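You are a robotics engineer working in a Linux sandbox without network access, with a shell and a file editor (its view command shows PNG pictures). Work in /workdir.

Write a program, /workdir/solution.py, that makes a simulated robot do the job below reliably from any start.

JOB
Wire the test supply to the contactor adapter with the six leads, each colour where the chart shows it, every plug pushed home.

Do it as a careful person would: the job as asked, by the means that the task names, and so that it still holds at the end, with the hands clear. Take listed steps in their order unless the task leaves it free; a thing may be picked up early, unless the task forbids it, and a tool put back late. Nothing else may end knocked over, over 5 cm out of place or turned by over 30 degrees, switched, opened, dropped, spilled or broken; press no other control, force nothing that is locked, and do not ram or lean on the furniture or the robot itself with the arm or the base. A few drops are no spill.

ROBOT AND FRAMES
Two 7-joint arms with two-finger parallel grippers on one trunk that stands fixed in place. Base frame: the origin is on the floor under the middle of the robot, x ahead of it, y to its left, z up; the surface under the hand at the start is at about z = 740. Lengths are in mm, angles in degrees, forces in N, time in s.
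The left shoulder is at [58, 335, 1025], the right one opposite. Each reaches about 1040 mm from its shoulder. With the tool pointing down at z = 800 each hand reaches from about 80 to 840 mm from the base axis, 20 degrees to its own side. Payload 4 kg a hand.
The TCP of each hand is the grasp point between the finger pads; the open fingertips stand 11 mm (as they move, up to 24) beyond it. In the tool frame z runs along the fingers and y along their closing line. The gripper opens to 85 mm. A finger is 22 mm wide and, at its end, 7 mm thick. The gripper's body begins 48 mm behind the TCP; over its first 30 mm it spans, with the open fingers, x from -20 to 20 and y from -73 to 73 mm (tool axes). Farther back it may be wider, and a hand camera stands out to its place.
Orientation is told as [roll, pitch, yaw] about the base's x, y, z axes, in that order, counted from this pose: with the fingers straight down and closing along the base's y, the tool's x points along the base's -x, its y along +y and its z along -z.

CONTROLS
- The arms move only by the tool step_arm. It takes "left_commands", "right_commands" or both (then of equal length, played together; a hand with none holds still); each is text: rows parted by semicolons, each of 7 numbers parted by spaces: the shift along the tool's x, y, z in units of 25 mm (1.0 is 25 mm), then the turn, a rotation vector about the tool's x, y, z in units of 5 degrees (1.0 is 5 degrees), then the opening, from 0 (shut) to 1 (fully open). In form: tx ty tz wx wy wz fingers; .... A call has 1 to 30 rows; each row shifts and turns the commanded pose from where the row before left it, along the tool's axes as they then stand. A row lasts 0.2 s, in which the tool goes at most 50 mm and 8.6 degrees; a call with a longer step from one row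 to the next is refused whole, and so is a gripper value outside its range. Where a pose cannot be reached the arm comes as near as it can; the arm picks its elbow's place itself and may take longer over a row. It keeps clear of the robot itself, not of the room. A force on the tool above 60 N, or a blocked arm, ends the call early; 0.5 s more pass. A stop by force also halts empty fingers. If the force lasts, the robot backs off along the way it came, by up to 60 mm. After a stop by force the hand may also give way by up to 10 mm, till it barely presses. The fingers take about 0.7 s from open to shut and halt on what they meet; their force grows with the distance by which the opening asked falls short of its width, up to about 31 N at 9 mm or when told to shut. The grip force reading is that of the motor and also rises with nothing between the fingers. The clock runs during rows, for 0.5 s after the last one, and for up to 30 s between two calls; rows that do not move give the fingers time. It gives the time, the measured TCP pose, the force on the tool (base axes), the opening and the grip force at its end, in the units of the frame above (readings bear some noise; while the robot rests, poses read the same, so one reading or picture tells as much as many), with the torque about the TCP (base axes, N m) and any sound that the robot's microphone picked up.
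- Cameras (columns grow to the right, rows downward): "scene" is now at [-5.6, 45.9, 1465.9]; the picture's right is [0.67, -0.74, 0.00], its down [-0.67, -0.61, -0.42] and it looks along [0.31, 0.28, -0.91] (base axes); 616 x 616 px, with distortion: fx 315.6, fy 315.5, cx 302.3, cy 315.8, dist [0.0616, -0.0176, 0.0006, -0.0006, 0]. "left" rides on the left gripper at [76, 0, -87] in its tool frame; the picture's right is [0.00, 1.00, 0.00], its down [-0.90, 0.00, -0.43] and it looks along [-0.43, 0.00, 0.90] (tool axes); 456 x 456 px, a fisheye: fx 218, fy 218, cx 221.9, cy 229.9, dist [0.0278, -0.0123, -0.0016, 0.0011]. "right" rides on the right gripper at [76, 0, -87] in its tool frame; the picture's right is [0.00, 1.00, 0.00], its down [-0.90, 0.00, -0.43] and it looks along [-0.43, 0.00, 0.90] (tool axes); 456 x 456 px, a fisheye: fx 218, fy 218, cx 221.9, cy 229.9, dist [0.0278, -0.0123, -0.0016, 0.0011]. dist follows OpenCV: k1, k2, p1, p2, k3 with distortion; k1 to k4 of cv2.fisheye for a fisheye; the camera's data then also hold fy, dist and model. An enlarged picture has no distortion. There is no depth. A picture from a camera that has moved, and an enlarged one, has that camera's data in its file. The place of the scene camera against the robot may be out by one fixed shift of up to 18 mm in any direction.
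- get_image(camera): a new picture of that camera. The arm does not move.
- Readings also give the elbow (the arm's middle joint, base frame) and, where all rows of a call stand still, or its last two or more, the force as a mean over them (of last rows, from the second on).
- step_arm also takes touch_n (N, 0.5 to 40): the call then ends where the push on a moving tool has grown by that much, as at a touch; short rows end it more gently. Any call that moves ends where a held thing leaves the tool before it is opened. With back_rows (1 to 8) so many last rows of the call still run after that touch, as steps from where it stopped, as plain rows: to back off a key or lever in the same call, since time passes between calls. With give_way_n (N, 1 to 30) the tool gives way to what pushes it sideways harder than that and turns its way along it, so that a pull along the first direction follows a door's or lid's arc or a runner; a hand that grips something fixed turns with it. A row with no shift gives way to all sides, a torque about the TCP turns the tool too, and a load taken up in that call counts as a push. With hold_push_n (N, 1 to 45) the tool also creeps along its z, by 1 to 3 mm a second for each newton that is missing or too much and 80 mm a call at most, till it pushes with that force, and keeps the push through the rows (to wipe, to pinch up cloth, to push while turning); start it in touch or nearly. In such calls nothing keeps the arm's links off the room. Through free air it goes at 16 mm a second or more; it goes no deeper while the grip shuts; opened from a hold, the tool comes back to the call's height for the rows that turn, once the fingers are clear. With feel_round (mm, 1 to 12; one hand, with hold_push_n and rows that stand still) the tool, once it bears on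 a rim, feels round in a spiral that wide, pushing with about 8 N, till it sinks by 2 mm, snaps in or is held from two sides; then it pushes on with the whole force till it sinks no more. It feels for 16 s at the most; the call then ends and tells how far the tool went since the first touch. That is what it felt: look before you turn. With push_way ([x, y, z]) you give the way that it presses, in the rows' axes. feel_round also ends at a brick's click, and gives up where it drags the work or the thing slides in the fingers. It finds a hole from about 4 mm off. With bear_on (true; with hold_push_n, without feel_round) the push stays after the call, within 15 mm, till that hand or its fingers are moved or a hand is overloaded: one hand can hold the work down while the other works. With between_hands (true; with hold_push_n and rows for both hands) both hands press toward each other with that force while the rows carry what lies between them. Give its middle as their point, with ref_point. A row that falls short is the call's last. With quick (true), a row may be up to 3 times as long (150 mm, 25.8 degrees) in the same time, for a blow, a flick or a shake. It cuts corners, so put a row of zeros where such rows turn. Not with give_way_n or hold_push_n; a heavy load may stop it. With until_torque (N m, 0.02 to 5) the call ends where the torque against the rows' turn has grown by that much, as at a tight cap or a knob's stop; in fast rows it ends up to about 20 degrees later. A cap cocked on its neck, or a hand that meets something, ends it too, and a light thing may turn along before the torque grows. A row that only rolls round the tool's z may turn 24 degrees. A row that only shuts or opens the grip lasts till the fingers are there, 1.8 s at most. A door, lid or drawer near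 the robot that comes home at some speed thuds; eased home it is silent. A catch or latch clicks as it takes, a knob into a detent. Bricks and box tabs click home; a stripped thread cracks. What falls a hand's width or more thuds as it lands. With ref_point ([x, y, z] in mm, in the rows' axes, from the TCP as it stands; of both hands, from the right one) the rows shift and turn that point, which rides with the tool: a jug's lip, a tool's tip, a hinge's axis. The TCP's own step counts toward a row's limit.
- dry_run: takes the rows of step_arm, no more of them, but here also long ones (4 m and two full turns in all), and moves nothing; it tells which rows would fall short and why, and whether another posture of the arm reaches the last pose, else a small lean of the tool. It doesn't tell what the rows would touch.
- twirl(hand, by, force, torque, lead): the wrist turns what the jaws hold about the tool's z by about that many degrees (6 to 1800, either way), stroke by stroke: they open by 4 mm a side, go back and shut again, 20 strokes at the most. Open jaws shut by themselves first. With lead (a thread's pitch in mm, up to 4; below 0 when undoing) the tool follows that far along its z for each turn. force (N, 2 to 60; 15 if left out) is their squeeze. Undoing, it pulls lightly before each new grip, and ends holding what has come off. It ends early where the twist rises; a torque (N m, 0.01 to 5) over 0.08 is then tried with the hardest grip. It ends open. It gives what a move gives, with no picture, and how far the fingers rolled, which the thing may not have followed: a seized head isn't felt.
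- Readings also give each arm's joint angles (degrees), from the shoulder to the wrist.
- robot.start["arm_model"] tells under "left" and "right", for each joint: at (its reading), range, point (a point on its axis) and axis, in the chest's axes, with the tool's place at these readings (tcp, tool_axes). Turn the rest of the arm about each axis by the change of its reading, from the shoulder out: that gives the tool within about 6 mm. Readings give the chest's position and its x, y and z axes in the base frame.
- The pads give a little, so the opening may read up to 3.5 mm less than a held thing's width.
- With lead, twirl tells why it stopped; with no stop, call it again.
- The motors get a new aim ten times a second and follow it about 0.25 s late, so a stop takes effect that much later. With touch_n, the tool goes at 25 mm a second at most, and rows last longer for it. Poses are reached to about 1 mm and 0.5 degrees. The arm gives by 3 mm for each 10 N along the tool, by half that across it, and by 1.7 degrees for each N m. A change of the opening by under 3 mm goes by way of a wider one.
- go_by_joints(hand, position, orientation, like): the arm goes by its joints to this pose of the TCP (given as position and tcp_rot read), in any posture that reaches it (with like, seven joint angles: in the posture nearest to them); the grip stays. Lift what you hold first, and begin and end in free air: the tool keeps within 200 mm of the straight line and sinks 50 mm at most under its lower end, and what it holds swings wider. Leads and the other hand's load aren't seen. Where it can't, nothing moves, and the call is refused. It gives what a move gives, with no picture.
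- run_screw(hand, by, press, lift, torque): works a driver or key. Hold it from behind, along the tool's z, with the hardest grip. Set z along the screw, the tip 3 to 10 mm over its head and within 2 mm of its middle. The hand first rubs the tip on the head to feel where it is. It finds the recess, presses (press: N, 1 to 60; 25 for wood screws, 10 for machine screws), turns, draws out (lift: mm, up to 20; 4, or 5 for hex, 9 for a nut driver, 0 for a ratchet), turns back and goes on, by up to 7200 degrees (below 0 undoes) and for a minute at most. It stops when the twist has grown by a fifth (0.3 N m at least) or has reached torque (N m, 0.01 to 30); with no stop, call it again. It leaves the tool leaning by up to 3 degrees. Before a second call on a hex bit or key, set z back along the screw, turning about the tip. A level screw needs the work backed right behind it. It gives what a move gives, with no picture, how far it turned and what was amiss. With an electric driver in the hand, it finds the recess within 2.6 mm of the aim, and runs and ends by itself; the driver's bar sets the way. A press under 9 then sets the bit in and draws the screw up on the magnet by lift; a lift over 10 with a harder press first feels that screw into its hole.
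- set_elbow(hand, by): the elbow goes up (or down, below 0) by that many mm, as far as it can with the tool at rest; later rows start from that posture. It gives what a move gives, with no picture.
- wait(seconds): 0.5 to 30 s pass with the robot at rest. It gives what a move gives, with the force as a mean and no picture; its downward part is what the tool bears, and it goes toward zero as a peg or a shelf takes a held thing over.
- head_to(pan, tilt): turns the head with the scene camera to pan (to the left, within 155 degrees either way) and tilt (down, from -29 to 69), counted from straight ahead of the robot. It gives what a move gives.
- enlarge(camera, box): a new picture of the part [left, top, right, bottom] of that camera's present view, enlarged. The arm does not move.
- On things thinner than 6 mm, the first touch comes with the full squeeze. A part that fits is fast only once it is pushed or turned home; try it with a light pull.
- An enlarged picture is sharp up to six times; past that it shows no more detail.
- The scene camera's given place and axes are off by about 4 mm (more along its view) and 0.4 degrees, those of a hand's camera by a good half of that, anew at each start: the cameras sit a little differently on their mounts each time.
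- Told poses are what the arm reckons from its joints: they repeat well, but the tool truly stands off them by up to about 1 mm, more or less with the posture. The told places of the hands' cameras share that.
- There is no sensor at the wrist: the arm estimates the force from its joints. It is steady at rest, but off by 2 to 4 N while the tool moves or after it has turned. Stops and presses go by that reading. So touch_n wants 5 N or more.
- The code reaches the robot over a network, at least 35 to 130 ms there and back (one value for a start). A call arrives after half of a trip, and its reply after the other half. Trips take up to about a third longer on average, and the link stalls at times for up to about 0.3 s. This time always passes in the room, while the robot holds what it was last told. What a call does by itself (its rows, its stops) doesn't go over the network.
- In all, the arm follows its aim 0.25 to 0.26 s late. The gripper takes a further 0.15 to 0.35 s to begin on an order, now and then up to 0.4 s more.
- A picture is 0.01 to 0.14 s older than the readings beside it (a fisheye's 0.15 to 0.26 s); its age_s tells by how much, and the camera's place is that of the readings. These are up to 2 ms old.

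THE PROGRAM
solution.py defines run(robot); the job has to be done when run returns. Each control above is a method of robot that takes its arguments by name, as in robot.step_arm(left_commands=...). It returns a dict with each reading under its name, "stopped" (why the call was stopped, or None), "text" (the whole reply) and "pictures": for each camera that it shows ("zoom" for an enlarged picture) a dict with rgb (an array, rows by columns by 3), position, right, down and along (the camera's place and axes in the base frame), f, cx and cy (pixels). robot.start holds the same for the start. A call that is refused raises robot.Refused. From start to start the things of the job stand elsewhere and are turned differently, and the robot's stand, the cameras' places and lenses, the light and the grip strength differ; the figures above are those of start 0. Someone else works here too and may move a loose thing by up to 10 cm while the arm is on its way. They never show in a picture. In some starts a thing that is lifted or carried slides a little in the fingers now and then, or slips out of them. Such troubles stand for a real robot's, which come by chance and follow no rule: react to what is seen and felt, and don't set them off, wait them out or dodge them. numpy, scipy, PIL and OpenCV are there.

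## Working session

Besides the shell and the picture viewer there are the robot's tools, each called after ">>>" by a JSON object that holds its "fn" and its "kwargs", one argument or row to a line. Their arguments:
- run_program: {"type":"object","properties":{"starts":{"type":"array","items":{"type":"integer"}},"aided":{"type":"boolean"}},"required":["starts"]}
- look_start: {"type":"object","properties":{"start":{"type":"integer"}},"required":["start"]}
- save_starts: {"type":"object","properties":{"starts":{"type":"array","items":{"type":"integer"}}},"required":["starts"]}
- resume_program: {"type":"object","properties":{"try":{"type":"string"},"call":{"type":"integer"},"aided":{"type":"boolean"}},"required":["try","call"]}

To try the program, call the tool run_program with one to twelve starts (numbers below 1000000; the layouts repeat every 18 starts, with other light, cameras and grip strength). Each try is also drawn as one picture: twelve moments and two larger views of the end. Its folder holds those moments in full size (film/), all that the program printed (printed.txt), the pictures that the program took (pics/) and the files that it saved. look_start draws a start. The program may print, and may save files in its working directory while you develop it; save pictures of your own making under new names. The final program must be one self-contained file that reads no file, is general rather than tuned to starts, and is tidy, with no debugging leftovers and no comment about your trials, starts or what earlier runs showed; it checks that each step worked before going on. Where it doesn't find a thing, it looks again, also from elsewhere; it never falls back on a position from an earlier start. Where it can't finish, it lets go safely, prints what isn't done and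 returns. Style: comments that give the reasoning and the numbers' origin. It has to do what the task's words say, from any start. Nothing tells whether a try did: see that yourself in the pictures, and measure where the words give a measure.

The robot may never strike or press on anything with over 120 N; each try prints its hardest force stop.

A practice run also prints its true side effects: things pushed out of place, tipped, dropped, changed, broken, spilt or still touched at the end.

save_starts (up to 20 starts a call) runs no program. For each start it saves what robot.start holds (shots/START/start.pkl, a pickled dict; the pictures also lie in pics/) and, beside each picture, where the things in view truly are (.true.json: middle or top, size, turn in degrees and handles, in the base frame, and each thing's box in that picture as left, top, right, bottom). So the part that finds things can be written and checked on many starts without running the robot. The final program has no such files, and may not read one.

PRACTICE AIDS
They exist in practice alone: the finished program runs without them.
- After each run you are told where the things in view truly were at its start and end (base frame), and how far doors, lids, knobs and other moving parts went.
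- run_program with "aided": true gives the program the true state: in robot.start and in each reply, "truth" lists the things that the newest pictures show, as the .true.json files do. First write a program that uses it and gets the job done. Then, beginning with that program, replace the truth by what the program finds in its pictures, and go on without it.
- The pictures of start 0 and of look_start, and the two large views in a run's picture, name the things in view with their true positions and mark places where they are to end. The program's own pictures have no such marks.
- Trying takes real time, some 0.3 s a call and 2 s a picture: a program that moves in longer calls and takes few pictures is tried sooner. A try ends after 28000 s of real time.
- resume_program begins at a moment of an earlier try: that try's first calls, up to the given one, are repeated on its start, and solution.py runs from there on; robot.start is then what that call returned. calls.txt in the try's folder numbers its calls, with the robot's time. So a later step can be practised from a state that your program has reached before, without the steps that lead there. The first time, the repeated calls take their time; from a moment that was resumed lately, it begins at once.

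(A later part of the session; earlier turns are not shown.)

```bash
cd /workdir; cat src/p0_head.py src/p1_arm.py src/p2_body.py
```

```text
"""Wire the test supply to the contactor adapter with six banana leads.

The plugs lie flat and the sockets face up, so each lead is handled like this:
one hand lifts it by a plug until the other plug hangs pin down, the second hand
takes that plug out of the air, the hands swap heights and the first hand takes
its own plug anew in the same way.  Both plugs are then upright and in hand, and
each is steered into its socket with that hand's camera and pushed home.

Lengths are in mm, angles in degrees and forces in N unless a name says otherwise.
"""
import functools
import itertools

import cv2
import numpy as np
from scipy import ndimage, optimize
from scipy.spatial.transform import Rotation

HANDS = ("left", "right")
OTHER = {"left": "right", "right": "left"}
SIDE = {"left": 1, "right": -1}
UP = np.array([0.0, 0.0, 1.0])
TABLE_Z = 740.0


class Trouble(Exception):
    """A step did not work; the message says which."""


class NoWay(Trouble):
    """A move was not begun, since the arm has no free way to its goal."""


class EmptyHand(Trouble):
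    """The fingers shut farther than a plug lets them."""


def unit(v):
    v = np.asarray(v, float)
    return v / np.linalg.norm(v, axis=-1, keepdims=True)


def level(heading):
    """The level unit vector with this heading."""
    a = np.radians(heading)
    return np.stack([np.cos(a), np.sin(a), np.zeros_like(a)], -1)


def heading_of(v):
    return np.degrees(np.arctan2(v[1], v[0]))


def wrapped(angle):
    return (angle + 180.0) % 360.0 - 180.0


def turn(axis, radians):
    """Rotation matrices about one axis, for one angle or an array of them."""
    x, y, z = axis
    k = np.array([[0, -z, y], [z, 0, -x], [-y, x, 0]], float)
    a = np.asarray(radians, float)[..., None, None]
    return np.eye(3) + np.sin(a) * k + (1 - np.cos(a)) * (k @ k)


# --------------------------------------------------------------------------- hand and arm

# A hand's pose is [x, y, z, heading, tilt]: the place of GRIP, the way that the side
# without the camera faces, and how far the fingers lean that way from straight down.
# The closing line is always level.
FINGERS_DOWN = np.diag([-1.0, 1.0, -1.0])
GRIP = np.array([0.0, 0.0, 14.0])   # tool frame: 10 mm short of the nearly shut fingertips
PAD_END, PAD_HALF = 24.0, 11.0      # fingertip beyond the TCP, and half a finger's width
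FULL_OPEN = 85.0
AJAR = 23.0                         # 5 mm clear of a plug on each side, and still slim
STRAIN_LIMIT = 8.0                  # in the units of Arm.strain: a joint about 4 degrees from its stop


def pose(place, heading, tilt):
    return np.array([*place, heading, tilt], float)


def shifted(hand_pose, by):
    return hand_pose + np.array([*by, 0.0, 0.0])


def tool_axes(hand_pose):
    heading, tilt = np.radians(hand_pose[..., 3]), np.radians(hand_pose[..., 4])
    return turn(UP, heading) @ turn((0, 1, 0), -tilt) @ FINGERS_DOWN


def tcp_of(hand_pose):
    return hand_pose[..., :3] - tool_axes(hand_pose) @ GRIP


def _hand_balls():
    """Balls (x, y, z, radius; tool frame) that fill the hand at 22 mm opening, from its outline."""
    balls = []
    for side in (-1, 1):
        for x in (-7, 7):
            balls += [(x, side * 14, z, 4) for z in (20, 12)]                      # fingertip
            balls += [(x * 0.6, side * 17, z, 7) for z in (6, -6)]                 # finger
            balls += [(x, side * y, z, 7)                                          # outer link
                      for y, z in zip(np.linspace(37, 59, 6), np.linspace(-20, -64, 6))]
            balls += [(x * 1.6, side * 19, z, 9) for z in (-20, -36, -52)]         # inner link
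        balls += [(0, side * 45, -75, 20), (0, side * 20, -70, 22),                # palm
                  (55, side * 25, -145, 24), (-47, side * 8, -96, 16)]             # wrist bulge, back box
    balls += [(80, 0, -100, 21), (52, 0, -115, 12), (-47, 0, -114, 18)]            # camera, its stalk
    balls += [(0, 0, z, 42) for z in range(-120, -300, -35)]
    return np.array(balls, float)


HAND_BALLS = _hand_balls()


def hand_balls(tcp, axes):
    """The hand's balls in the base frame, for one tool pose or an array of them."""
    centres = tcp[..., None, :] + HAND_BALLS[:, :3] @ np.swapaxes(axes, -1, -2)
    return np.concatenate([centres, np.broadcast_to(HAND_BALLS[:, 3:], (*centres.shape[:-1], 1))], -1)


def gap_between(a, b):
    """The smallest gap between two sets of balls."""
    apart = np.sqrt(sum((a[..., :, None, k] - b[..., None, :, k]) ** 2 for k in range(3)))
    return (apart - a[..., :, None, 3] - b[..., None, :, 3]).min((-1, -2))


def rod(a, b, radius, count):
    """Balls along a link."""
    centres = a[..., None, :] + (b - a)[..., None, :] * np.linspace(0, 1, count)[:, None]
    return np.concatenate([centres, np.full((*centres.shape[:-1], 1), float(radius))], -1)


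class Arm:
    """Kinematics of one arm (joint angles in radians), to foresee joint limits and clearances."""

    def __init__(self, model, chest):
        self.at = np.radians(model["at"])
        self.low, self.high = np.radians(model["range"]).T
        self.points = np.array(model["point"]) + chest
        self.axes = unit(model["axis"])
        self.tcp = np.array(model["tcp"]) + chest
        self.tool = Rotation.from_matrix(np.array(model["tool_axes"]).T).as_matrix()
        # With all joints at zero the arm stands straight up and its axes alternate z, y, z, ...
        tcp, tool, points, axes = (v[0] for v in self.forward(np.zeros((1, 7))))
        self.sense = np.sign(axes[np.arange(7), [2, 1, 2, 1, 2, 1, 2]])
        self.shoulder, self.tool_at_zero = points[1], tool
        self.upper, self.fore, self.hand = np.diff([points[1, 2], points[3, 2], points[5, 2], tcp[2]])
        # The mast with the head stands midway between the shoulders.
        self.mast = np.vstack([rod(chest - 290 * UP, chest + 400 * UP, 40, 18), [*(chest + 470 * UP), 90]])

    def forward(self, q):
        """TCP, tool axes, and each joint's point and axis, for rows of joint angles."""
        spin = np.broadcast_to(np.eye(3), (len(q), 3, 3))
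        shift = np.zeros((len(q), 3))
        points, axes = [], []
        for j in range(7):
            points.append(spin @ self.points[j] + shift)
            axes.append(spin @ self.axes[j])
            spin = spin @ turn(self.axes[j], q[:, j] - self.at[j])
            shift = points[-1] - spin @ self.points[j]
        return spin @ self.tcp + shift, spin @ self.tool, np.stack(points, 1), np.stack(axes, 1)

    def jacobian(self, tcp, _, points, axes):
        """For each joint, how it shifts (in hand lengths) and turns the tool."""
        return np.concatenate([np.cross(axes, tcp[:, None] - points) / self.hand, axes], 2)

    def follow(self, q, hand_pose, rounds=3):
        """Bring postures to a nearby pose with the least joint motion, as the robot does in rows.

        Gives the new postures and how far (about mm) each falls short.
        """
        place, axes_wanted, free = tcp_of(hand_pose), tool_axes(hand_pose), np.ones(q.shape)
        for done in range(rounds + 1):
            tcp, tool, points, axes = self.forward(q)
            error = np.hstack([(place - tcp) / self.hand,
                               Rotation.from_matrix(axes_wanted @ tool.transpose(0, 2, 1)).as_rotvec()])
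            if done == rounds:
                return q, np.linalg.norm(error, axis=1) * self.hand
            jac = self.jacobian(tcp, tool, points, axes) * free[..., None]   # a joint at its stop drops out
            step = jac @ np.linalg.solve(jac.transpose(0, 2, 1) @ jac + 1e-3 * np.eye(6), error[..., None])
            q = np.clip(q + step[..., 0], self.low, self.high)
            free = (q > self.low) & (q < self.high)

    def postures(self, hand_pose):
        """Postures within the joint limits for a pose: the elbow swung to either side, shoulder
        and wrist bent forward.  Small link offsets are left out (a few degrees)."""
        tool = tool_axes(hand_pose)
        reach = tcp_of(hand_pose) - self.hand * tool[:, 2] - self.shoulder
        far = np.linalg.norm(reach)
        bend = (far ** 2 - self.upper ** 2 - self.fore ** 2) / (2 * self.upper * self.fore)
        if abs(bend) >= 1:
            return np.zeros((0, 7))
        along = reach / far
        aside = unit(np.cross(UP, along))
        swing = np.radians(np.arange(-60, 61, 10.0))[:, None]
        foot = (far ** 2 + self.upper ** 2 - self.fore ** 2) / (2 * far)
        elbow = foot * along + np.sqrt(self.upper ** 2 - foot ** 2) * (
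            np.cos(swing) * np.cross(along, aside) + np.sin(swing) * aside)
        a = np.zeros((len(elbow), 7))
        a[:, 0], a[:, 1] = np.arctan2(elbow[:, 1], elbow[:, 0]), np.arccos(elbow[:, 2] / self.upper)
        frame = turn(UP, a[:, 0]) @ turn((0, 1, 0), a[:, 1])
        fore = np.einsum("nij,ni->nj", frame, reach - elbow)
        a[:, 2], a[:, 3] = np.arctan2(fore[:, 1], fore[:, 0]), np.arccos(bend)
        frame = frame @ turn(UP, a[:, 2]) @ turn((0, 1, 0), a[:, 3])
        m = frame.transpose(0, 2, 1) @ tool @ self.tool_at_zero.T
        a[:, 4], a[:, 5] = np.arctan2(m[:, 1, 2], m[:, 0, 2]), np.arccos(np.clip(m[:, 2, 2], -1, 1))
        a[:, 6] = np.arctan2(m[:, 2, 1], -m[:, 2, 0])
        q = np.radians(wrapped(np.degrees(a * self.sense)))
        return q[((q > self.low) & (q < self.high)).all(1)]

    def easy_postures(self, hand_pose, roll=0):
        """The postures within STRAIN_LIMIT; with roll = 1 or -1, those with the hand rolled that way."""
        q = self.postures(hand_pose)
        return q[(self.strain(q) < STRAIN_LIMIT) & (self.roll(q) * roll >= 0)]

    @staticmethod
    def roll(q):
        """How far the hand is rolled against the upper arm."""
        return q[..., 4] + q[..., 6]

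    def elbow_swings(self, q, hand_pose):
        """The postures met by swinging the elbow either way with the hand at rest: (steps, 2, joints)."""
        q, ways, chain = np.vstack([q, q]), None, []
        for _ in range(22):
            q, _ = self.follow(q, hand_pose)
            chain.append(q)
            idle = np.linalg.svd(self.jacobian(*self.forward(q)))[0][..., -1]
            ways = idle * ([[1], [-1]] if ways is None else np.sign(np.sum(idle * ways, 1))[:, None])
            q = np.clip(q + 0.14 * ways, self.low, self.high)
        return np.array(chain)

    def easiest(self, hand_pose, roll=0):
        """The mean strain of the three easiest postures for a pose, since the elbow drifts and
        needs leeway, and the arm's balls in the easiest."""
        q = self.easy_postures(hand_pose, roll)
        if len(q) < 3:
            return 50.0, hand_balls(tcp_of(hand_pose), tool_axes(hand_pose))
        strain = self.strain(q)
        return np.sort(strain)[:3].mean(), self.balls(q[[strain.argmin()]])[0]

    def balls(self, q):
        """Balls that fill the whole arm; its links are about 92 mm thick."""
        tcp, tool, points, _ = self.forward(q)
        return np.concatenate([rod(points[:, 1] - 280 * UP, points[:, 1], 52, 6),
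                               rod(points[:, 1], points[:, 3], 58, 9),
                               rod(points[:, 3], points[:, 5], 52, 8), hand_balls(tcp, tool)], 1)

    def strain(self, q):
        """How awkward postures are: under 1 is easy, over STRAIN_LIMIT the arm may fall short."""
        _, _, points, _ = self.forward(q)
        degrees = np.degrees(q)
        spare = np.degrees(np.minimum(q - self.low, self.high - q))
        links = np.concatenate([rod(points[:, 1], points[:, 3], 58, 6),
                                rod(points[:, 3], points[:, 5], 52, 6)], 1)

        def near(value, wanted):
            return np.maximum(0, 1 - value / wanted) ** 2

        along = unit(points[:, 5] - points[:, 1])
        elbow = points[:, 3] - points[:, 1]
        elbow_aside = np.sum(unit(elbow - along * np.sum(elbow * along, 1)[:, None])
                             * unit(np.cross(UP, along)), 1)
        return (near(spare, np.array([25, 20, 25, 11, 25, 16, 25])) @ [12, 12, 12, 12, 12, 12, 1.5]
                + 12 * near(degrees[:, 3], 45)                       # elbow stretched
                + 4 * near(degrees[:, 5], 30)                        # wrist straight or bent back
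                + 1.5 * near(degrees[:, 1], 10)                      # shoulder likewise
                + 12 * near(gap_between(links, self.mast), 70)
                + 0.8 * elbow_aside ** 2)

    def stray(self, start, end):
        """How far the tool leaves the straight line when the joints go evenly between two postures."""
        way = self.forward(np.linspace(start, end, 20))[0]
        return np.linalg.norm(way - np.linspace(way[0], way[-1], 20), axis=1).max()

    def track(self, q, path):
        """Follow a path of poses from each posture; gives for each step the postures and the worst
        strain so far."""
        trail, strains = [], []
        for hand_pose in path:
            before = q
            q, short = self.follow(q, hand_pose)
            whip = np.degrees(np.abs(q - before).max(1))     # a joint races near a singular posture
            strains.append(self.strain(q) + 4 * short + (np.maximum(0, whip - 14) / 9) ** 2)
            trail.append(q)
        return np.array(trail), np.maximum.accumulate(strains)


# --------------------------------------------------------------------------- moving and looking

STRAY = 150.0        # how far off the straight line a move by joints may go; the robot refuses over 200
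# A plug's body is 13 mm thick and may read 3.5 mm less; its sleeve and cable are under 8 mm.
PLUG_WIDTHS = (9.0, 15.5)


def change_between(a, b):
    change = b - a
    change[..., 3] = wrapped(change[..., 3])
    return change


def path_through(poses):
    """Straight moves through poses (of one hand or both), in steps of at most 30 mm and 6 degrees."""
    path = [poses[0]]
    for goal in poses[1:]:
        change = change_between(path[-1], goal)
        count = int(np.ceil(max(np.linalg.norm(change[..., :3], axis=-1).max() / 30,
                                np.linalg.norm(change[..., 3:], axis=-1).max() / 6, 1)))
        path += list(np.linspace(path[-1], path[-1] + change, count + 1)[1:])


def crowding(gaps):
    """The cost of coming nearer to the robot's other parts than at first; 8 mm of gap is the limit."""
    cost = 12 * np.maximum(0, 1 - gaps / 45) ** 2
    return cost.max(0) - cost[0]


class Body:
    """The robot: keeps its last readings, the pose that each hand was told to take, and what it holds."""

    def __init__(self, robot):
        self.robot, self.reading = robot, robot.start
        chest = np.array(robot.start["chest position"])
        self.arms = {hand: Arm(robot.start["arm_model"][hand], chest) for hand in HANDS}
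        self.opening = {hand: min(FULL_OPEN, self.width(hand)) for hand in HANDS}
        self.holds = {}          # hand: how it holds a plug
        self.snapped = 0         # plugs home by ear: each snaps into its seat and pops out of it
        self.room_gap = lambda hand, balls: (balls[..., 2] - balls[..., 3] - TABLE_Z).min(-1)
        self.aim, self.told, self.lenses, self.mounts, self.mount_errors = {}, {}, {}, {}, {}
        for camera in ("scene", *HANDS):
            picture = robot.start["pictures"].get(camera) or robot.get_image(camera=camera)["pictures"][camera]
            self.lenses[camera] = View(picture)
        for hand in HANDS:
            self.count_from_here(hand)
            lens, (tcp, axes) = self.lenses[hand], self.tool(hand)
            self.mounts[hand] = ((lens.place - tcp) @ axes, axes.T @ lens.axes)
            self.mount_errors[hand] = mount_error(lens, tcp, axes)

    # Readings

    def tool(self, hand):
        spin = Rotation.from_euler("xyz", self.reading[hand + "_tcp_rot"], degrees=True)
        return np.array(self.reading[hand + "_position"]), spin.as_matrix() @ FINGERS_DOWN

    def pose(self, hand):
        tcp, axes = self.tool(hand)
        heading = heading_of(axes[:, 1]) - 90
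        return pose(tcp + axes @ GRIP, heading, np.degrees(np.arctan2(axes[:, 2] @ level(heading), -axes[2, 2])))

    def joints(self, hand):
        return np.radians([self.reading[hand + "_joint angles"]])

    def width(self, hand):
        return self.reading[hand + "_gripper_width"]

    def has_plug(self, hand):
        return PLUG_WIDTHS[0] < self.width(hand) < PLUG_WIDTHS[1]

    def listen(self, reply):
        self.snapped += sum(line.count("snap") - line.count("pop")
                            for line in reply["text"].split("\n") if line.startswith("heard"))
        return reply

    def note(self, reading):
        self.reading = self.listen(reading)

    def count_from_here(self, hand):
        self.aim[hand], self.told[hand] = self.pose(hand), self.tool(hand)

    def check_holds(self):
        lost = [hand for hand in self.holds if not self.has_plug(hand)]
        for hand in lost:
            self.let_go(hand)
        if lost:
            raise Trouble(f"the plug slipped out of the {lost[0]} hand")

    # Moves

    def play(self, rows, **options):
        """Send rows of [shift in mm, turn in degrees] with each hand's present opening."""
        commands = {hand + "_commands": ";".join(
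            " ".join(f"{v:.5f}" for v in (*row[:3] / 25, *row[3:] / 5, self.opening[hand] / FULL_OPEN))
            for row in rows[hand]) for hand in rows}
        try:
            self.note(self.robot.step_arm(**commands, **options))
        except self.robot.Refused as refusal:
            for hand in rows:
                self.count_from_here(hand)
            raise NoWay(f"a move was refused: {refusal}") from None

    def set_fingers(self, hand, opening):
        self.opening[hand] = opening
        self.play({hand: np.zeros((1, 6))})
        if self.reading["stopped"]:
            self.count_from_here(hand)

    def grip(self, hand, how):
        self.set_fingers(hand, 0)
        if not self.has_plug(hand):
            width = self.width(hand)
            self.let_go(hand)
            kind = EmptyHand if width <= PLUG_WIDTHS[0] else Trouble
            raise kind(f"the {hand} hand shut to {width} mm instead of on a plug")
        self.holds[hand] = how

    def let_go(self, hand, opening=AJAR):
        self.holds.pop(hand, None)
        self.set_fingers(hand, opening)

    def glide(self, goals, seconds=0.2, ease=0.0, rest=0, resumed=False, **options):
        """Move one or both hands straight to their goals; tells whether nothing stopped the move.

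        With ease = 1 the speed rises and falls as one smooth wave, which hardly sets a hanging
        plug swinging once the move lasts two of its periods (1.1 s each).
        """
        changes = {hand: change_between(self.aim[hand], goal) for hand, goal in goals.items()}
        # After a stop the closing line may be out of level; that is put right on the way.
        skews = {hand: Rotation.from_matrix(tool_axes(self.aim[hand]).T @ self.told[hand][1]).as_rotvec(degrees=True)
                 for hand in goals}
        # A row may go 50 mm and turn 8.6 degrees.
        least = max(max(np.linalg.norm(c[:3]) / 45, (np.linalg.norm(c[3:]) + np.linalg.norm(skews[hand])) / 8)
                    for hand, c in changes.items())
        count = int(max(1, np.ceil(least * (1 + ease)), round(seconds / 0.2)))
        if count + rest > 30:                                        # too long for one call
            halfway = {hand: self.aim[hand] + change / 2 for hand, change in changes.items()}
            return (self.glide(halfway, seconds / 2, ease, **options)
                    and self.glide(goals, seconds / 2, ease, rest, **options))
        share = np.linspace(0, 1, count + 1)
        share -= ease * np.sin(2 * np.pi * share) / (2 * np.pi)
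        rows = {}
        for hand, change in changes.items():
            way = self.aim[hand] + change * share[:, None]
            axes = tool_axes(way) @ Rotation.from_rotvec(np.outer(1 - share, skews[hand]), degrees=True).as_matrix()
            places = way[:, :3] - axes @ GRIP
            shifts = np.einsum("nij,ni->nj", axes[:-1], np.diff(places, axis=0))
            turns = Rotation.from_matrix(axes[:-1].transpose(0, 2, 1) @ axes[1:]).as_rotvec(degrees=True)
            rows[hand] = np.vstack([np.hstack([shifts, turns]), np.zeros((rest, 6))])
            self.aim[hand], self.told[hand] = way[-1], (places[-1], axes[-1])
        self.play(rows, **options)
        stopped, short = self.reading["stopped"], "as far as the arm can" in self.reading["text"]
        if stopped or short:
            for hand in goals:
                self.count_from_here(hand)
        self.check_holds()
        if stopped and "left the tool" in stopped and not resumed:   # only a cable, since the plugs are held
            return self.glide(goals, seconds, ease, rest, True, **options)
        if stopped and "touch_n" not in options:
            raise Trouble(f"a move was {stopped}")
        if short and not stopped and any(np.abs(change_between(self.aim[h], goals[h])).max() > 4 for h in goals):
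            raise Trouble("an arm fell short of its goal")
        return not stopped

    def nudge(self, hand, by, seconds=0.2, **options):
        return self.glide({hand: shifted(self.aim[hand], by)}, seconds, **options)

    def cost_of(self, moves, **postures):
        """Rehearse straight moves, each {hand: goal}: the worst strain plus the cost of coming near
        anything.  It starts from the present postures, or from each of those given for one hand."""
        poses = [np.array([self.aim[hand] for hand in HANDS])]
        for goals in moves:
            poses.append(np.array([goals.get(hand, last) for hand, last in zip(HANDS, poses[-1])]))
        paths, cost, balls = path_through(poses), 0.0, {}
        for k, (hand, arm) in enumerate(self.arms.items()):
            q = postures.get(hand, self.joints(hand))
            balls[hand] = arm.balls(q)
            if any(hand in goals for goals in moves):
                trail, strain = arm.track(q, paths[:, k])
                balls[hand] = arm.balls(trail.reshape(-1, 7)).reshape(*trail.shape[:2], -1, 4)
                inherited = max(0, arm.strain(self.joints(hand))[0] - STRAIN_LIMIT / 2)     # no bar to moving on
                cost = cost + strain[-1] - inherited + self.cost_of_nearness(hand, balls[hand], arm.mast)
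        return np.squeeze(cost + crowding(gap_between(*balls.values())))

    def cost_of_nearness(self, hand, balls, others):
        room = self.room_gap(hand, balls[..., 6:, :])         # the first six are the shoulder's fixed post
        wanted = np.minimum(room[0], room[-1].clip(2, 20))    # a move may begin or end close to the work
        return crowding(gap_between(balls, others)) + np.maximum(0, wanted - room.min(0)) / 2

    def others(self, hand):
        """Balls that fill the rest of the robot."""
        return np.vstack([self.arms[OTHER[hand]].balls(self.joints(OTHER[hand]))[0], self.arms[hand].mast])

    def ways_to(self, hand, goal, then=(), roll=0, stray=STRAY):
        """Ways to a goal, the best first: (cost, posture there, straight moves or None for "by joints").

        The posture has to be easy for the straight moves `then`, and must be reached without coming
        near anything or going more than `stray` off the straight line.
        """
        arm, here, now, others = self.arms[hand], self.aim[hand], self.joints(hand), self.others(hand)
        halfway = here + change_between(here, goal) / 2
        # The hand may turn either way round.  That is easiest upright and within 590 mm of the shoulder.
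        out = (halfway[:3] - arm.shoulder) * [1, 1, 0]
        easy = shifted(halfway, -max(0, np.linalg.norm(out) - 590) * unit(out)) * [1, 1, 1, 1, 0]
        about = np.array([0, 0, 0, 180, 0])
        routes = [[goal], [easy, goal], [easy + about, goal], [halfway + about, goal]]
        q = np.vstack([arm.track(now, path_through([here, *route]))[0][-1] for route in routes]
                      + [arm.easy_postures(goal, roll)])
        routes += [None] * (len(q) - len(routes))
        q, _ = arm.follow(q, goal, 6)
        trail, strain = arm.track(q, path_through([goal, *then]))
        cost = strain[-1] + STRAIN_LIMIT * (arm.roll(q) * roll < 0)
        effort = (3 if hand in self.holds else 1) + 0.3 * np.abs(q - now).max(1)
        effort[:4] = 0, 0.3, 1.2, 1.2
        left, checked = set(range(len(q))), set()
        while left:          # clearances take long to reckon, so only those of the best so far are
            i = min(left, key=lambda k: cost[k] + effort[k] + 100 * (cost[k] >= STRAIN_LIMIT))
            if i in checked:
                left.remove(i)
                yield cost[i], q[i], routes[i]
                continue
            checked.add(i)
            if routes[i]:
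                cost[i] = max(cost[i], self.cost_of([{hand: p} for p in routes[i]]))
            else:
                cost[i] += (self.cost_of_nearness(hand, arm.balls(np.linspace(now[0], q[i], 24)), others)
                            + max(0, arm.stray(now[0], q[i]) - stray) / 5)
            cost[i] += crowding(gap_between(arm.balls(trail[:, i]), others))

    def by_joints(self, hand, goal, q):
        """Tells whether the robot took the move on.  A wide arc is cut into four."""
        arm, now = self.arms[hand], self.joints(hand)[0]
        way = np.linspace(now, q, 5 if arm.stray(now, q) > STRAY else 2)[1:]
        places, axes = arm.forward(way)[:2]
        places[-1], axes[-1] = tcp_of(goal), tool_axes(goal)
        for place, tool, posture in zip(places, axes, way):
            orientation = Rotation.from_matrix(tool @ FINGERS_DOWN).as_euler("xyz", degrees=True)
            try:
                self.note(self.robot.go_by_joints(hand=hand, position=place.tolist(), orientation=orientation.tolist(),
                                                  like=np.degrees(posture).tolist()))
            except self.robot.Refused:
                return False
            self.count_from_here(hand)
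            self.check_holds()
            if np.linalg.norm(self.tool(hand)[0] - place) > 5 or np.abs(self.tool(hand)[1] - tool).max() > 0.07:
                raise Trouble(f"the {hand} arm stopped on its way")
        self.aim[hand], self.told[hand] = goal, (places[-1], axes[-1])
        return True

    def reach(self, hand, goal, then=(), roll=0, stray=STRAY):
        """Go to a pose, straight or by joints, in a posture that suits the moves to follow."""
        start = self.reading
        for cost, q, route in self.ways_to(hand, goal, then, roll, stray):
            if cost >= STRAIN_LIMIT or self.reading is not start:        # half a move makes the other ways stale
                break
            if all(self.glide({hand: p}, ease=0.3) for p in route) if route else self.by_joints(hand, goal, q):
                return
        raise NoWay(f"the {hand} arm has no free way to its goal")

    def swing_elbow(self, hand, moves):
        """With the hand at rest, put the elbow where straight moves are easiest, above all the first."""
        arm, here = self.arms[hand], self.aim[hand]
        chain = arm.elbow_swings(self.joints(hand), here)
        q = chain.reshape(-1, 7)
        gaps = gap_between(arm.balls(q), self.others(hand))
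        on_the_way = (arm.strain(q) + np.maximum(0, min(45, gaps[0]) - gaps) / 4).reshape(-1, 2)
        whole = self.cost_of(moves, **{hand: q})
        after = (self.cost_of(moves[:1], **{hand: q}) + np.minimum(whole - whole.min(), 2 * STRAIN_LIMIT)) / 2
        cost = np.maximum.accumulate(on_the_way) / 2 + after.reshape(-1, 2) + 0.1 * np.arange(len(chain))[:, None]
        steps, way = np.unravel_index(cost.argmin(), cost.shape)
        if cost.min() < cost[0, 0] - 1:
            for step in [*range(5, steps - 1, 5), steps]:      # in short moves the hand stays within 10 mm
                self.by_joints(hand, here, chain[step, way])

    def prepare(self, *moves):
        """Make ready for straight moves, each {hand: goal}."""
        if self.cost_of(moves) > STRAIN_LIMIT / 2:
            for hand in moves[0]:
                self.swing_elbow(hand, moves)
            if self.cost_of(moves[:1]) > 2 * STRAIN_LIMIT:
                raise NoWay("the arms have no free way to their goals")

    # Pictures

    def lens(self, camera):
        """The camera's whole view where it now stands (its picture is an old one)."""
        lens = self.lenses[camera]
        if camera in HANDS:
            (tcp, axes), (place, spin) = self.tool(camera), self.mounts[camera]
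            lens.place, lens.axes = tcp + axes @ place, axes @ spin
        return lens

    def look_toward(self, pan):
        """Turn the head and take a wide picture."""
        self.note(self.robot.head_to(pan=float(pan), tilt=58.0))
        self.lenses["scene"] = View(self.listen(self.robot.get_image(camera="scene"))["pictures"]["scene"])
        return self.lenses["scene"]

    def zoom(self, camera, point, reach):
        """An enlarged picture of what lies within `reach` of a point."""
        lens = self.lens(camera)
        ray = unit(point - lens.place)
        side = unit(np.cross(lens.axes[:, 1], ray))
        rim = lens.pixels(point + reach * np.array([side, -side, np.cross(ray, side), -np.cross(ray, side)]))
        size = lens.rgb.shape[0]
        half = np.clip(np.ptp(rim, axis=0).max() / 2, 0.08 * size, 0.35 * size)
        middle = np.clip((rim.min(0) + rim.max(0)) / 2, half, size - half)
        box = np.round([*(middle - half), *(middle + half)]).astype(int).tolist()
        view = View(self.listen(self.robot.enlarge(camera=camera, box=box))["pictures"]["zoom"])
        if camera in HANDS:
            view.place += self.tool(camera)[1] @ self.mount_errors[camera]
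        return view
```

```bash
cd /workdir; cat src/p3_view.py src/p4_box.py
```

```text
# --------------------------------------------------------------------------- pictures

class View:
    """A picture with its camera: maps between pixels and the base frame."""

    def __init__(self, picture):
        self.rgb = picture["rgb"]
        self.place = np.array(picture["position"], float)
        self.axes = np.column_stack([picture["right"], picture["down"], picture["along"]])
        self.focal = np.array([picture["f"], picture.get("fy", picture["f"])])
        self.centre = np.array([picture["cx"], picture["cy"]])
        self.lens, self.dist = picture.get("model"), picture.get("dist")

    def pixels(self, points):
        c = (np.asarray(points, float) - self.place) @ self.axes
        x, y, z = c[..., 0], c[..., 1], c[..., 2]
        k = self.dist
        if self.lens == "fisheye":
            r = np.hypot(x, y) + 1e-9
            t = np.arctan2(r, z)
            scale = t * (1 + k[0] * t ** 2 + k[1] * t ** 4 + k[2] * t ** 6 + k[3] * t ** 8) / r
            x, y = x * scale, y * scale
        else:
            x, y = x / np.maximum(z, 1e-3), y / np.maximum(z, 1e-3)
            if k is not None:
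                r2 = np.minimum(x * x + y * y, 4.0)      # the polynomial folds back beyond the corners
                scale = 1 + k[0] * r2 + k[1] * r2 ** 2 + k[4] * r2 ** 3
                x, y = (x * scale + 2 * k[2] * x * y + k[3] * (r2 + 2 * x * x),
                        y * scale + k[2] * (r2 + 2 * y * y) + 2 * k[3] * x * y)
        return np.stack([x, y], -1) * self.focal + self.centre

    def shows(self, points, margin=2):
        uv = self.pixels(points)
        return ((uv > margin) & (uv < np.array(self.rgb.shape[1::-1]) - 1 - margin)).all(-1)

    def sample(self, points, image=None):
        """The colour (or that of another image of the same size) at points of the base frame."""
        image = self.rgb.astype(np.float32) if image is None else image
        uv = self.pixels(points).astype(np.float32)
        flat = uv.reshape(-1, 2)
        padded = np.zeros((-(-len(flat) // 1024) * 1024, 2), np.float32)     # remap wants a modest 2-D map
        padded[:len(flat)] = flat
        found = cv2.remap(image, padded.reshape(-1, 1024, 2), None, cv2.INTER_LINEAR,
                          borderMode=cv2.BORDER_REPLICATE)
        return found.reshape(len(padded), -1)[:len(flat)].reshape(*uv.shape[:-1], *image.shape[2:])

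    def smooth(self):
        return cv2.GaussianBlur(self.rgb.astype(np.float32), (0, 0), 0.8)

    def vivid(self):
        """The picture with its hues made stronger: a grey plug differs from the table in little else."""
        return self.smooth + 3 * cv2.GaussianBlur(self.smooth - self.smooth.mean(2, keepdims=True), (0, 0), 0.6)

    def log_colours(self, blur=0.8):
        """Logarithms of the colours: their differences do not depend on light or colour cast."""
        return np.log(cv2.GaussianBlur(self.rgb.astype(np.float32), (0, 0), blur) + 12)

    def onto(self, point, height):
        """Where the line of sight through a point comes to this height."""
        return self.place + (point - self.place) * (height - self.place[2]) / (point[2] - self.place[2])

    def scale_at(self, point):
        """Pixels per mm."""
        return self.focal[0] / ((point - self.place) @ self.axes[:, 2])


def level_grid(centre, reach, step):
    """Points of a level square about a centre, as an array of rows and columns."""
    offsets = np.arange(-reach, reach + step / 2, step)
    x, y = np.meshgrid(offsets, offsets)
    return np.stack([x, y, np.zeros_like(x)], -1) + centre


def peaks(score, apart, count):
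    """(row, column) of the highest spots of a map that lie some cells apart."""
    score, found = score.astype(float), []
    for _ in range(count):
        r, c = np.unravel_index(score.argmax(), score.shape)
        found.append((r, c))
        score[max(0, r - apart):r + apart + 1, max(0, c - apart):c + apart + 1] = -np.inf
    return found


def moved(image, by):
    """The image sampled at each pixel plus an offset (columns, rows)."""
    return cv2.warpAffine(image, np.float32([[1, 0, -by[0]], [0, 1, -by[1]]]), image.shape[1::-1],
                          borderMode=cv2.BORDER_REPLICATE)


def edge_lines(view, points, tangents):
    """Where points of an outline lie in a picture, and the unit vectors across the outline there."""
    uv = view.pixels(points)
    along = unit(view.pixels(points + 0.1 * tangents) - uv)
    return uv, along[:, ::-1] * [1, -1]


def fit_outline(view, outline, spread, reaches, dark_left=False):
    """Pull a model's outline onto the edges of a picture.

    outline(changes) gives points and tangents; `spread` is how large each change is likely to
    be, and `reaches` how far (mm) edges are sought in each round; with dark_left only those count
    that are darker left of the tangent.  Gives the changes and the share of the outline on edges.
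    """
    image = view.smooth if dark_left else view.vivid
    spread = np.array(spread, float)
    changes = np.zeros(len(spread))
    scale = view.scale_at(outline(changes)[0].mean(0))
    for reach in reaches:
        uv, across = edge_lines(view, *outline(changes))
        span = max(2.0, reach * scale)
        steps = np.arange(-np.ceil(span) - 2, np.ceil(span) + 2.1, 0.5)
        spots = uv[:, None] + steps[:, None] * across[:, None]
        profile = np.mean([cv2.remap(image, np.float32(spots + k * across[:, None, ::-1] * [1, -1]), None,
                                     cv2.INTER_LINEAR, borderMode=cv2.BORDER_REPLICATE) for k in (-1, 0, 1)], 0)
        slope = profile[:, 4:] - profile[:, :-4]
        slope = np.linalg.norm(np.minimum(slope, 0) if dark_left else slope, axis=2)
        slope /= profile.mean((1, 2))[:, None] + 20
        before, here, after, steps = slope[:, :-2], slope[:, 1:-1], slope[:, 2:], steps[3:-3]
        merit = np.tanh(here / 0.25) * np.exp(-(steps / span) ** 2) * (here > before) * (here >= after)
        pick = np.arange(len(uv)), merit.argmax(1)
        before, here, after = before[pick], here[pick], after[pick]
        offset = steps[pick[1]] + 0.25 * np.clip((after - before) / (2 * here - before - after + 1e-9), -1, 1)
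        edges = uv + offset[:, None] * across
        clear = np.tanh(here / 0.15) ** 2 * (merit[pick] > 0) * view.shows(outline(changes)[0])

        def misses(c):
            return np.sum((view.pixels(outline(c)[0]) - edges) * across, 1)

        slopes = np.column_stack([misses(changes + 0.01 * c) + offset for c in np.diag(spread)]) * 100
        step = np.zeros(len(spread))
        for tolerance in (span, span / 2, span / 3, span / 3):
            # Edges are good to about half a pixel; far-off ones belong to something else.
            weight = clear / (1 + ((slopes @ step - offset) / tolerance) ** 2) ** 2 / 0.5 ** 2
            step = np.linalg.solve(slopes.T * weight @ slopes + np.eye(len(spread)),
                                   slopes.T * weight @ offset - changes / spread)
        changes += step * spread
    return changes, np.mean(clear * (np.abs(misses(changes)) < max(1.0, 0.25 * scale)))


def mount_error(view, tcp, axes):
    """How far (tool frame) a hand's camera truly sits from its told place, judged by where it
    sees its own fully open pads; zeros if they do not show clearly."""
    points, tangents = [], []
    for side in (1, -1):
        # A pad's outline against the room: its far edge, its end and its rounded near corner.
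        corners = np.array([(-11, 42.7, -26), (-11, 42.7, 11), (9, 42.7, 11), (9, 49.2, 11)])
        for a, b in zip(corners * [1, side, 1], corners[1:] * [1, side, 1]):
            points += list(np.linspace(a, b, 14)[3:-3])
            tangents += [side * unit(a - b)] * 8
    points, tangents = tcp + np.array(points) @ axes.T, np.array(tangents) @ axes.T
    inward = unit(np.cross(tangents, points - view.place))
    errors = np.array(list(itertools.product(np.arange(-9, 9.1, 1.5), repeat=3)))
    spots = points - (errors @ axes.T)[:, None]
    light = view.log_colours().mean(2)
    contrast = np.tanh(view.sample(spots - inward, light) - view.sample(spots + inward, light))
    rough = errors[contrast.mean(1).argmax()]
    change, support = fit_outline(view, lambda c: (points - axes @ (rough + c), tangents), (2, 2, 2),
                                  (1.5, 1.0, 1.0), dark_left=True)
    return (rough + change) * (support > 0.6)


# --------------------------------------------------------------------------- boxes and chart

# Both boxes are 220 x 100 x 45 with two rows of three sockets, each in a black ring.
SOCKET_Z = TABLE_Z + 45.0
RING_INNER, RING_OUTER = 5.0, 8.5
# (toward the chart, to the left) from the middle of a box's sockets, in the chart's reading order
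SOCKET_GRID = np.array([(back, left) for back in (25.0, -25.0) for left in (42.0, 0.0, -42.0)])


class Panel:
    """One box's field of sockets; its heading points from the front of the bench to the chart."""

    def __init__(self, middle, heading):
        self.middle, self.heading = np.array(middle, float), heading
        self.axes = np.array([level(heading), level(heading + 90), UP])
        self.sockets = self.middle + SOCKET_GRID @ self.axes[:2]

    def point(self, back, left, up=0.0):
        return self.middle + np.array([back, left, up]) @ self.axes

    def local(self, points):
        return (points - self.middle) @ self.axes.T


def block_gap(points, radii, low, high):
    """The gap between balls and a block with these corners; below 0 where they overlap."""
    beyond = np.maximum(np.array(low) - points, points - np.array(high))
    return (np.linalg.norm(beyond.clip(0), axis=-1) + beyond.max(-1).clip(None, 0) - radii).min(-1)


class Bench(Panel):
    """Both boxes, in a frame midway between them.  The left hand serves the supply, the right one
    the adapter."""

    def __init__(self, panels):
        super().__init__(np.mean([p.middle for p in panels], 0), np.mean([p.heading for p in panels]))
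        self.panels = dict(zip(HANDS, panels))
        # The chart stands behind the boxes and leans back by 22 degrees.
        self.chart_foot = self.point(105, 0, -45)
        self.chart_up = unit(UP + 0.4 * self.axes[0])

    def gap(self, balls, filled=()):
        """The gap between balls and the table, boxes, contactor, chart and the plugs in `filled`."""
        points, radii = balls[..., :3], balls[..., 3]
        supply, adapter = (self.panels[hand].local(points) for hand in HANDS)
        chart = (points - self.chart_foot) @ np.column_stack(
            [np.cross(self.axes[1], self.chart_up), self.axes[1], self.chart_up])
        gaps = [(points[..., 2] - radii - TABLE_Z).min(-1),
                block_gap(supply, radii, (-50, -67, -45), (50, 153, 0)),
                block_gap(adapter, radii, (-50, -153, -45), (50, 67, 0)),
                block_gap(adapter, radii, (-39, -144, 0), (39, -92, 50)),          # contactor
                block_gap(adapter, radii, (-22, -144, 0), (22, -92, 74)),          # its cap
                block_gap(chart, radii, (0, -1500, 0), (300, 1500, 330))]          # other charts stand in line
        return np.min(gaps + [self.plug_gap(balls, *socket) for socket in filled], 0)

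    def plug_gap(self, balls, hand, index):
        """The gap to a seated plug with the stiff first piece of its cable."""
        socket = self.panels[hand].sockets[index]
        return gap_between(balls, np.vstack([rod(socket + 6 * UP, socket + 30 * UP, 7, 4),
                                             rod(socket + 40 * UP, socket + 64 * UP, 3, 5)]))


def match_panels(response, grid, count, spare=0):
    """The best places for the socket pattern in a map of how socket-like each spot is.

    A place scores as its worst socket, after leaving out `spare` that may be hidden.
    """
    step = grid[0, 1, 0] - grid[0, 0, 0]
    headings = np.arange(-90, 90, 3.0)
    best, best_heading = np.full(response.shape, -np.inf), np.zeros(response.shape)
    for heading in headings:
        spots = np.sort([moved(response, s[:2] / step) for s in Panel(np.zeros(3), heading).sockets], 0)
        score = 0.7 * spots[spare] + 0.3 * spots.mean(0)
        best_heading[score > best] = heading
        best = np.maximum(best, score)
    return [(best[r, c], Panel(grid[r, c], best_heading[r, c])) for r, c in peaks(best, int(75 / step), count)]


def spot_panels(view):
    """Likely places of a panel in a wide picture, where a socket is only a dark dot."""
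    grid = level_grid([600, 0, SOCKET_Z], 720, 3.0)[:, 90:-60]
    light = view.sample(grid, view.log_colours(0.3)).mean(2)
    dot = cv2.GaussianBlur(light, (0, 0), 1.0)
    around = [moved(dot, 6 * level(a)[:2]) for a in np.arange(0, 360, 45.0)]
    response = np.where(view.shows(grid), np.sort(around, 0)[2] - dot, 0)
    return [panel for _, panel in match_panels(np.tanh(response / 0.3).astype(np.float32), grid, 6)]


def ring_likeness(view, grid):
    """How well the socket's ring pattern fits at each spot of a level grid (a correlation, up to 1)."""
    step = grid[0, 1, 0] - grid[0, 0, 0]
    half = int(round(11 / step))
    r = np.linalg.norm(level_grid(np.zeros(3), half * step, step), axis=2)

    def inside(radius):
        return np.clip((radius - r) / (1.5 * step) + 0.5, 0, 1)

    pattern = 1 - inside(RING_OUTER) + 0.8 * (inside(RING_INNER) - inside(2.3))
    light = view.sample(grid).mean(2)
    light = cv2.copyMakeBorder(light, half, half, half, half, cv2.BORDER_REPLICATE)
    fit = cv2.matchTemplate(light, pattern.astype(np.float32), cv2.TM_CCOEFF_NORMED)
    return np.where(view.shows(grid), fit, 0).astype(np.float32)


def find_panels(view, near):
    """The supply's and the adapter's panel in an enlarged picture, or None."""
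    grid = level_grid(near, 260, 1.0)
    likeness = ring_likeness(view, grid)
    found = match_panels(cv2.dilate(likeness, np.ones((3, 3))), grid, 2)
    if min(score for score, _ in found) < 0.45:
        return None
    a, b = (panel for _, panel in found)
    if not 130 < np.linalg.norm(a.middle - b.middle) < 260:
        return None
    panels = []
    for panel in (a, b):
        # The robot stands in front of the bench, so "toward the chart" is away from it.
        panel = Panel(panel.middle, wrapped(panel.heading + 180 * (level(panel.heading) @ panel.middle < 0)))
        rings = []
        for socket in panel.sockets:
            patch = level_grid(socket, 15, 0.5)
            rings.append(patch[tuple(peaks(ring_likeness(view, patch), 9, 1)[0])])
        offsets = panel.local(np.array(rings))[:, :2]
        twist = np.angle(np.sum((offsets @ [1, 1j]) * (SOCKET_GRID @ [1, -1j])), deg=True)
        panels.append(Panel(np.mean(rings, 0), panel.heading + twist))
    return sorted(panels, key=lambda panel: -panel.middle @ panels[0].axes[1])


def follow_panel(before, after, panel, side):
    """Where a panel of one picture stands in a later one, or None if it does not show.  It goes by the
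    look of the box's whole top, whose middle lies 43 mm to that side."""
    def top(view, place, margin):
        back, left = np.mgrid[-56 - margin:57 + margin:2, -116 - margin:117 + margin:2][..., None]
        return view.sample(place.middle + back * place.axes[0] + (left + 43 * side) * place.axes[1], view.smooth)

    look, fits = top(before, panel, 0), []
    for twist in range(-60, 61, 2):
        turned = Panel(panel.middle, panel.heading + twist)
        fit = cv2.matchTemplate(top(after, turned, 120), look, cv2.TM_CCOEFF_NORMED)
        fits.append((fit.max(), Panel(turned.point(*(2 * np.array(peaks(fit, 1, 1)[0]) - 120)), turned.heading)))
    fit, found = max(fits, key=lambda option: option[0])
    unmoved = cv2.matchTemplate(top(after, panel, 0), look, cv2.TM_CCOEFF_NORMED)[0, 0]
    if fit < 0.5:
        return None
    return found if fit > unmoved + 0.04 else panel


def fit_panel(view, panel, reach):
    """A panel as a hand's camera sees it, from the rings that show within `reach` of where they
    should; gives it with the number of rings' worth of outline that was found.

    Its height is left free, so that the error in the camera's place goes wholly into the result
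    and cancels against that in a plug seen by the same camera.
    """
    seen = view.shows(panel.sockets, 10)
    if not seen.any():
        return panel, 0.0
    shifts = level_grid(np.zeros(3), reach + 12, 1.0)
    score = sum(cv2.GaussianBlur(ring_likeness(view, shifts + socket).clip(0) ** 2, (0, 0), 1.0)
                for socket in panel.sockets[seen])
    start = panel.middle + shifts[12:-12, 12:-12][tuple(peaks(score[12:-12, 12:-12], 1, 1)[0])]
    ways = np.array([*panel.axes[:2], unit(panel.sockets[seen].mean(0) - view.place)])
    spokes = level(np.arange(0, 360, 12.0))

    def changed(changes):
        return Panel(start + changes[:3] @ ways, panel.heading + changes[3])

    def rings(changes):
        points = changed(changes).sockets[seen, None] + np.vstack([RING_OUTER * spokes, RING_INNER * spokes])
        return points.reshape(-1, 3), np.tile(np.cross(UP, np.vstack([spokes, -spokes])), (seen.sum(), 1))

    changes, support = fit_outline(view, rings, (2, 2, 4, 1), (1.6, 1.2, 0.7, 0.4), dark_left=True)
    return changed(changes), support * seen.sum()
```

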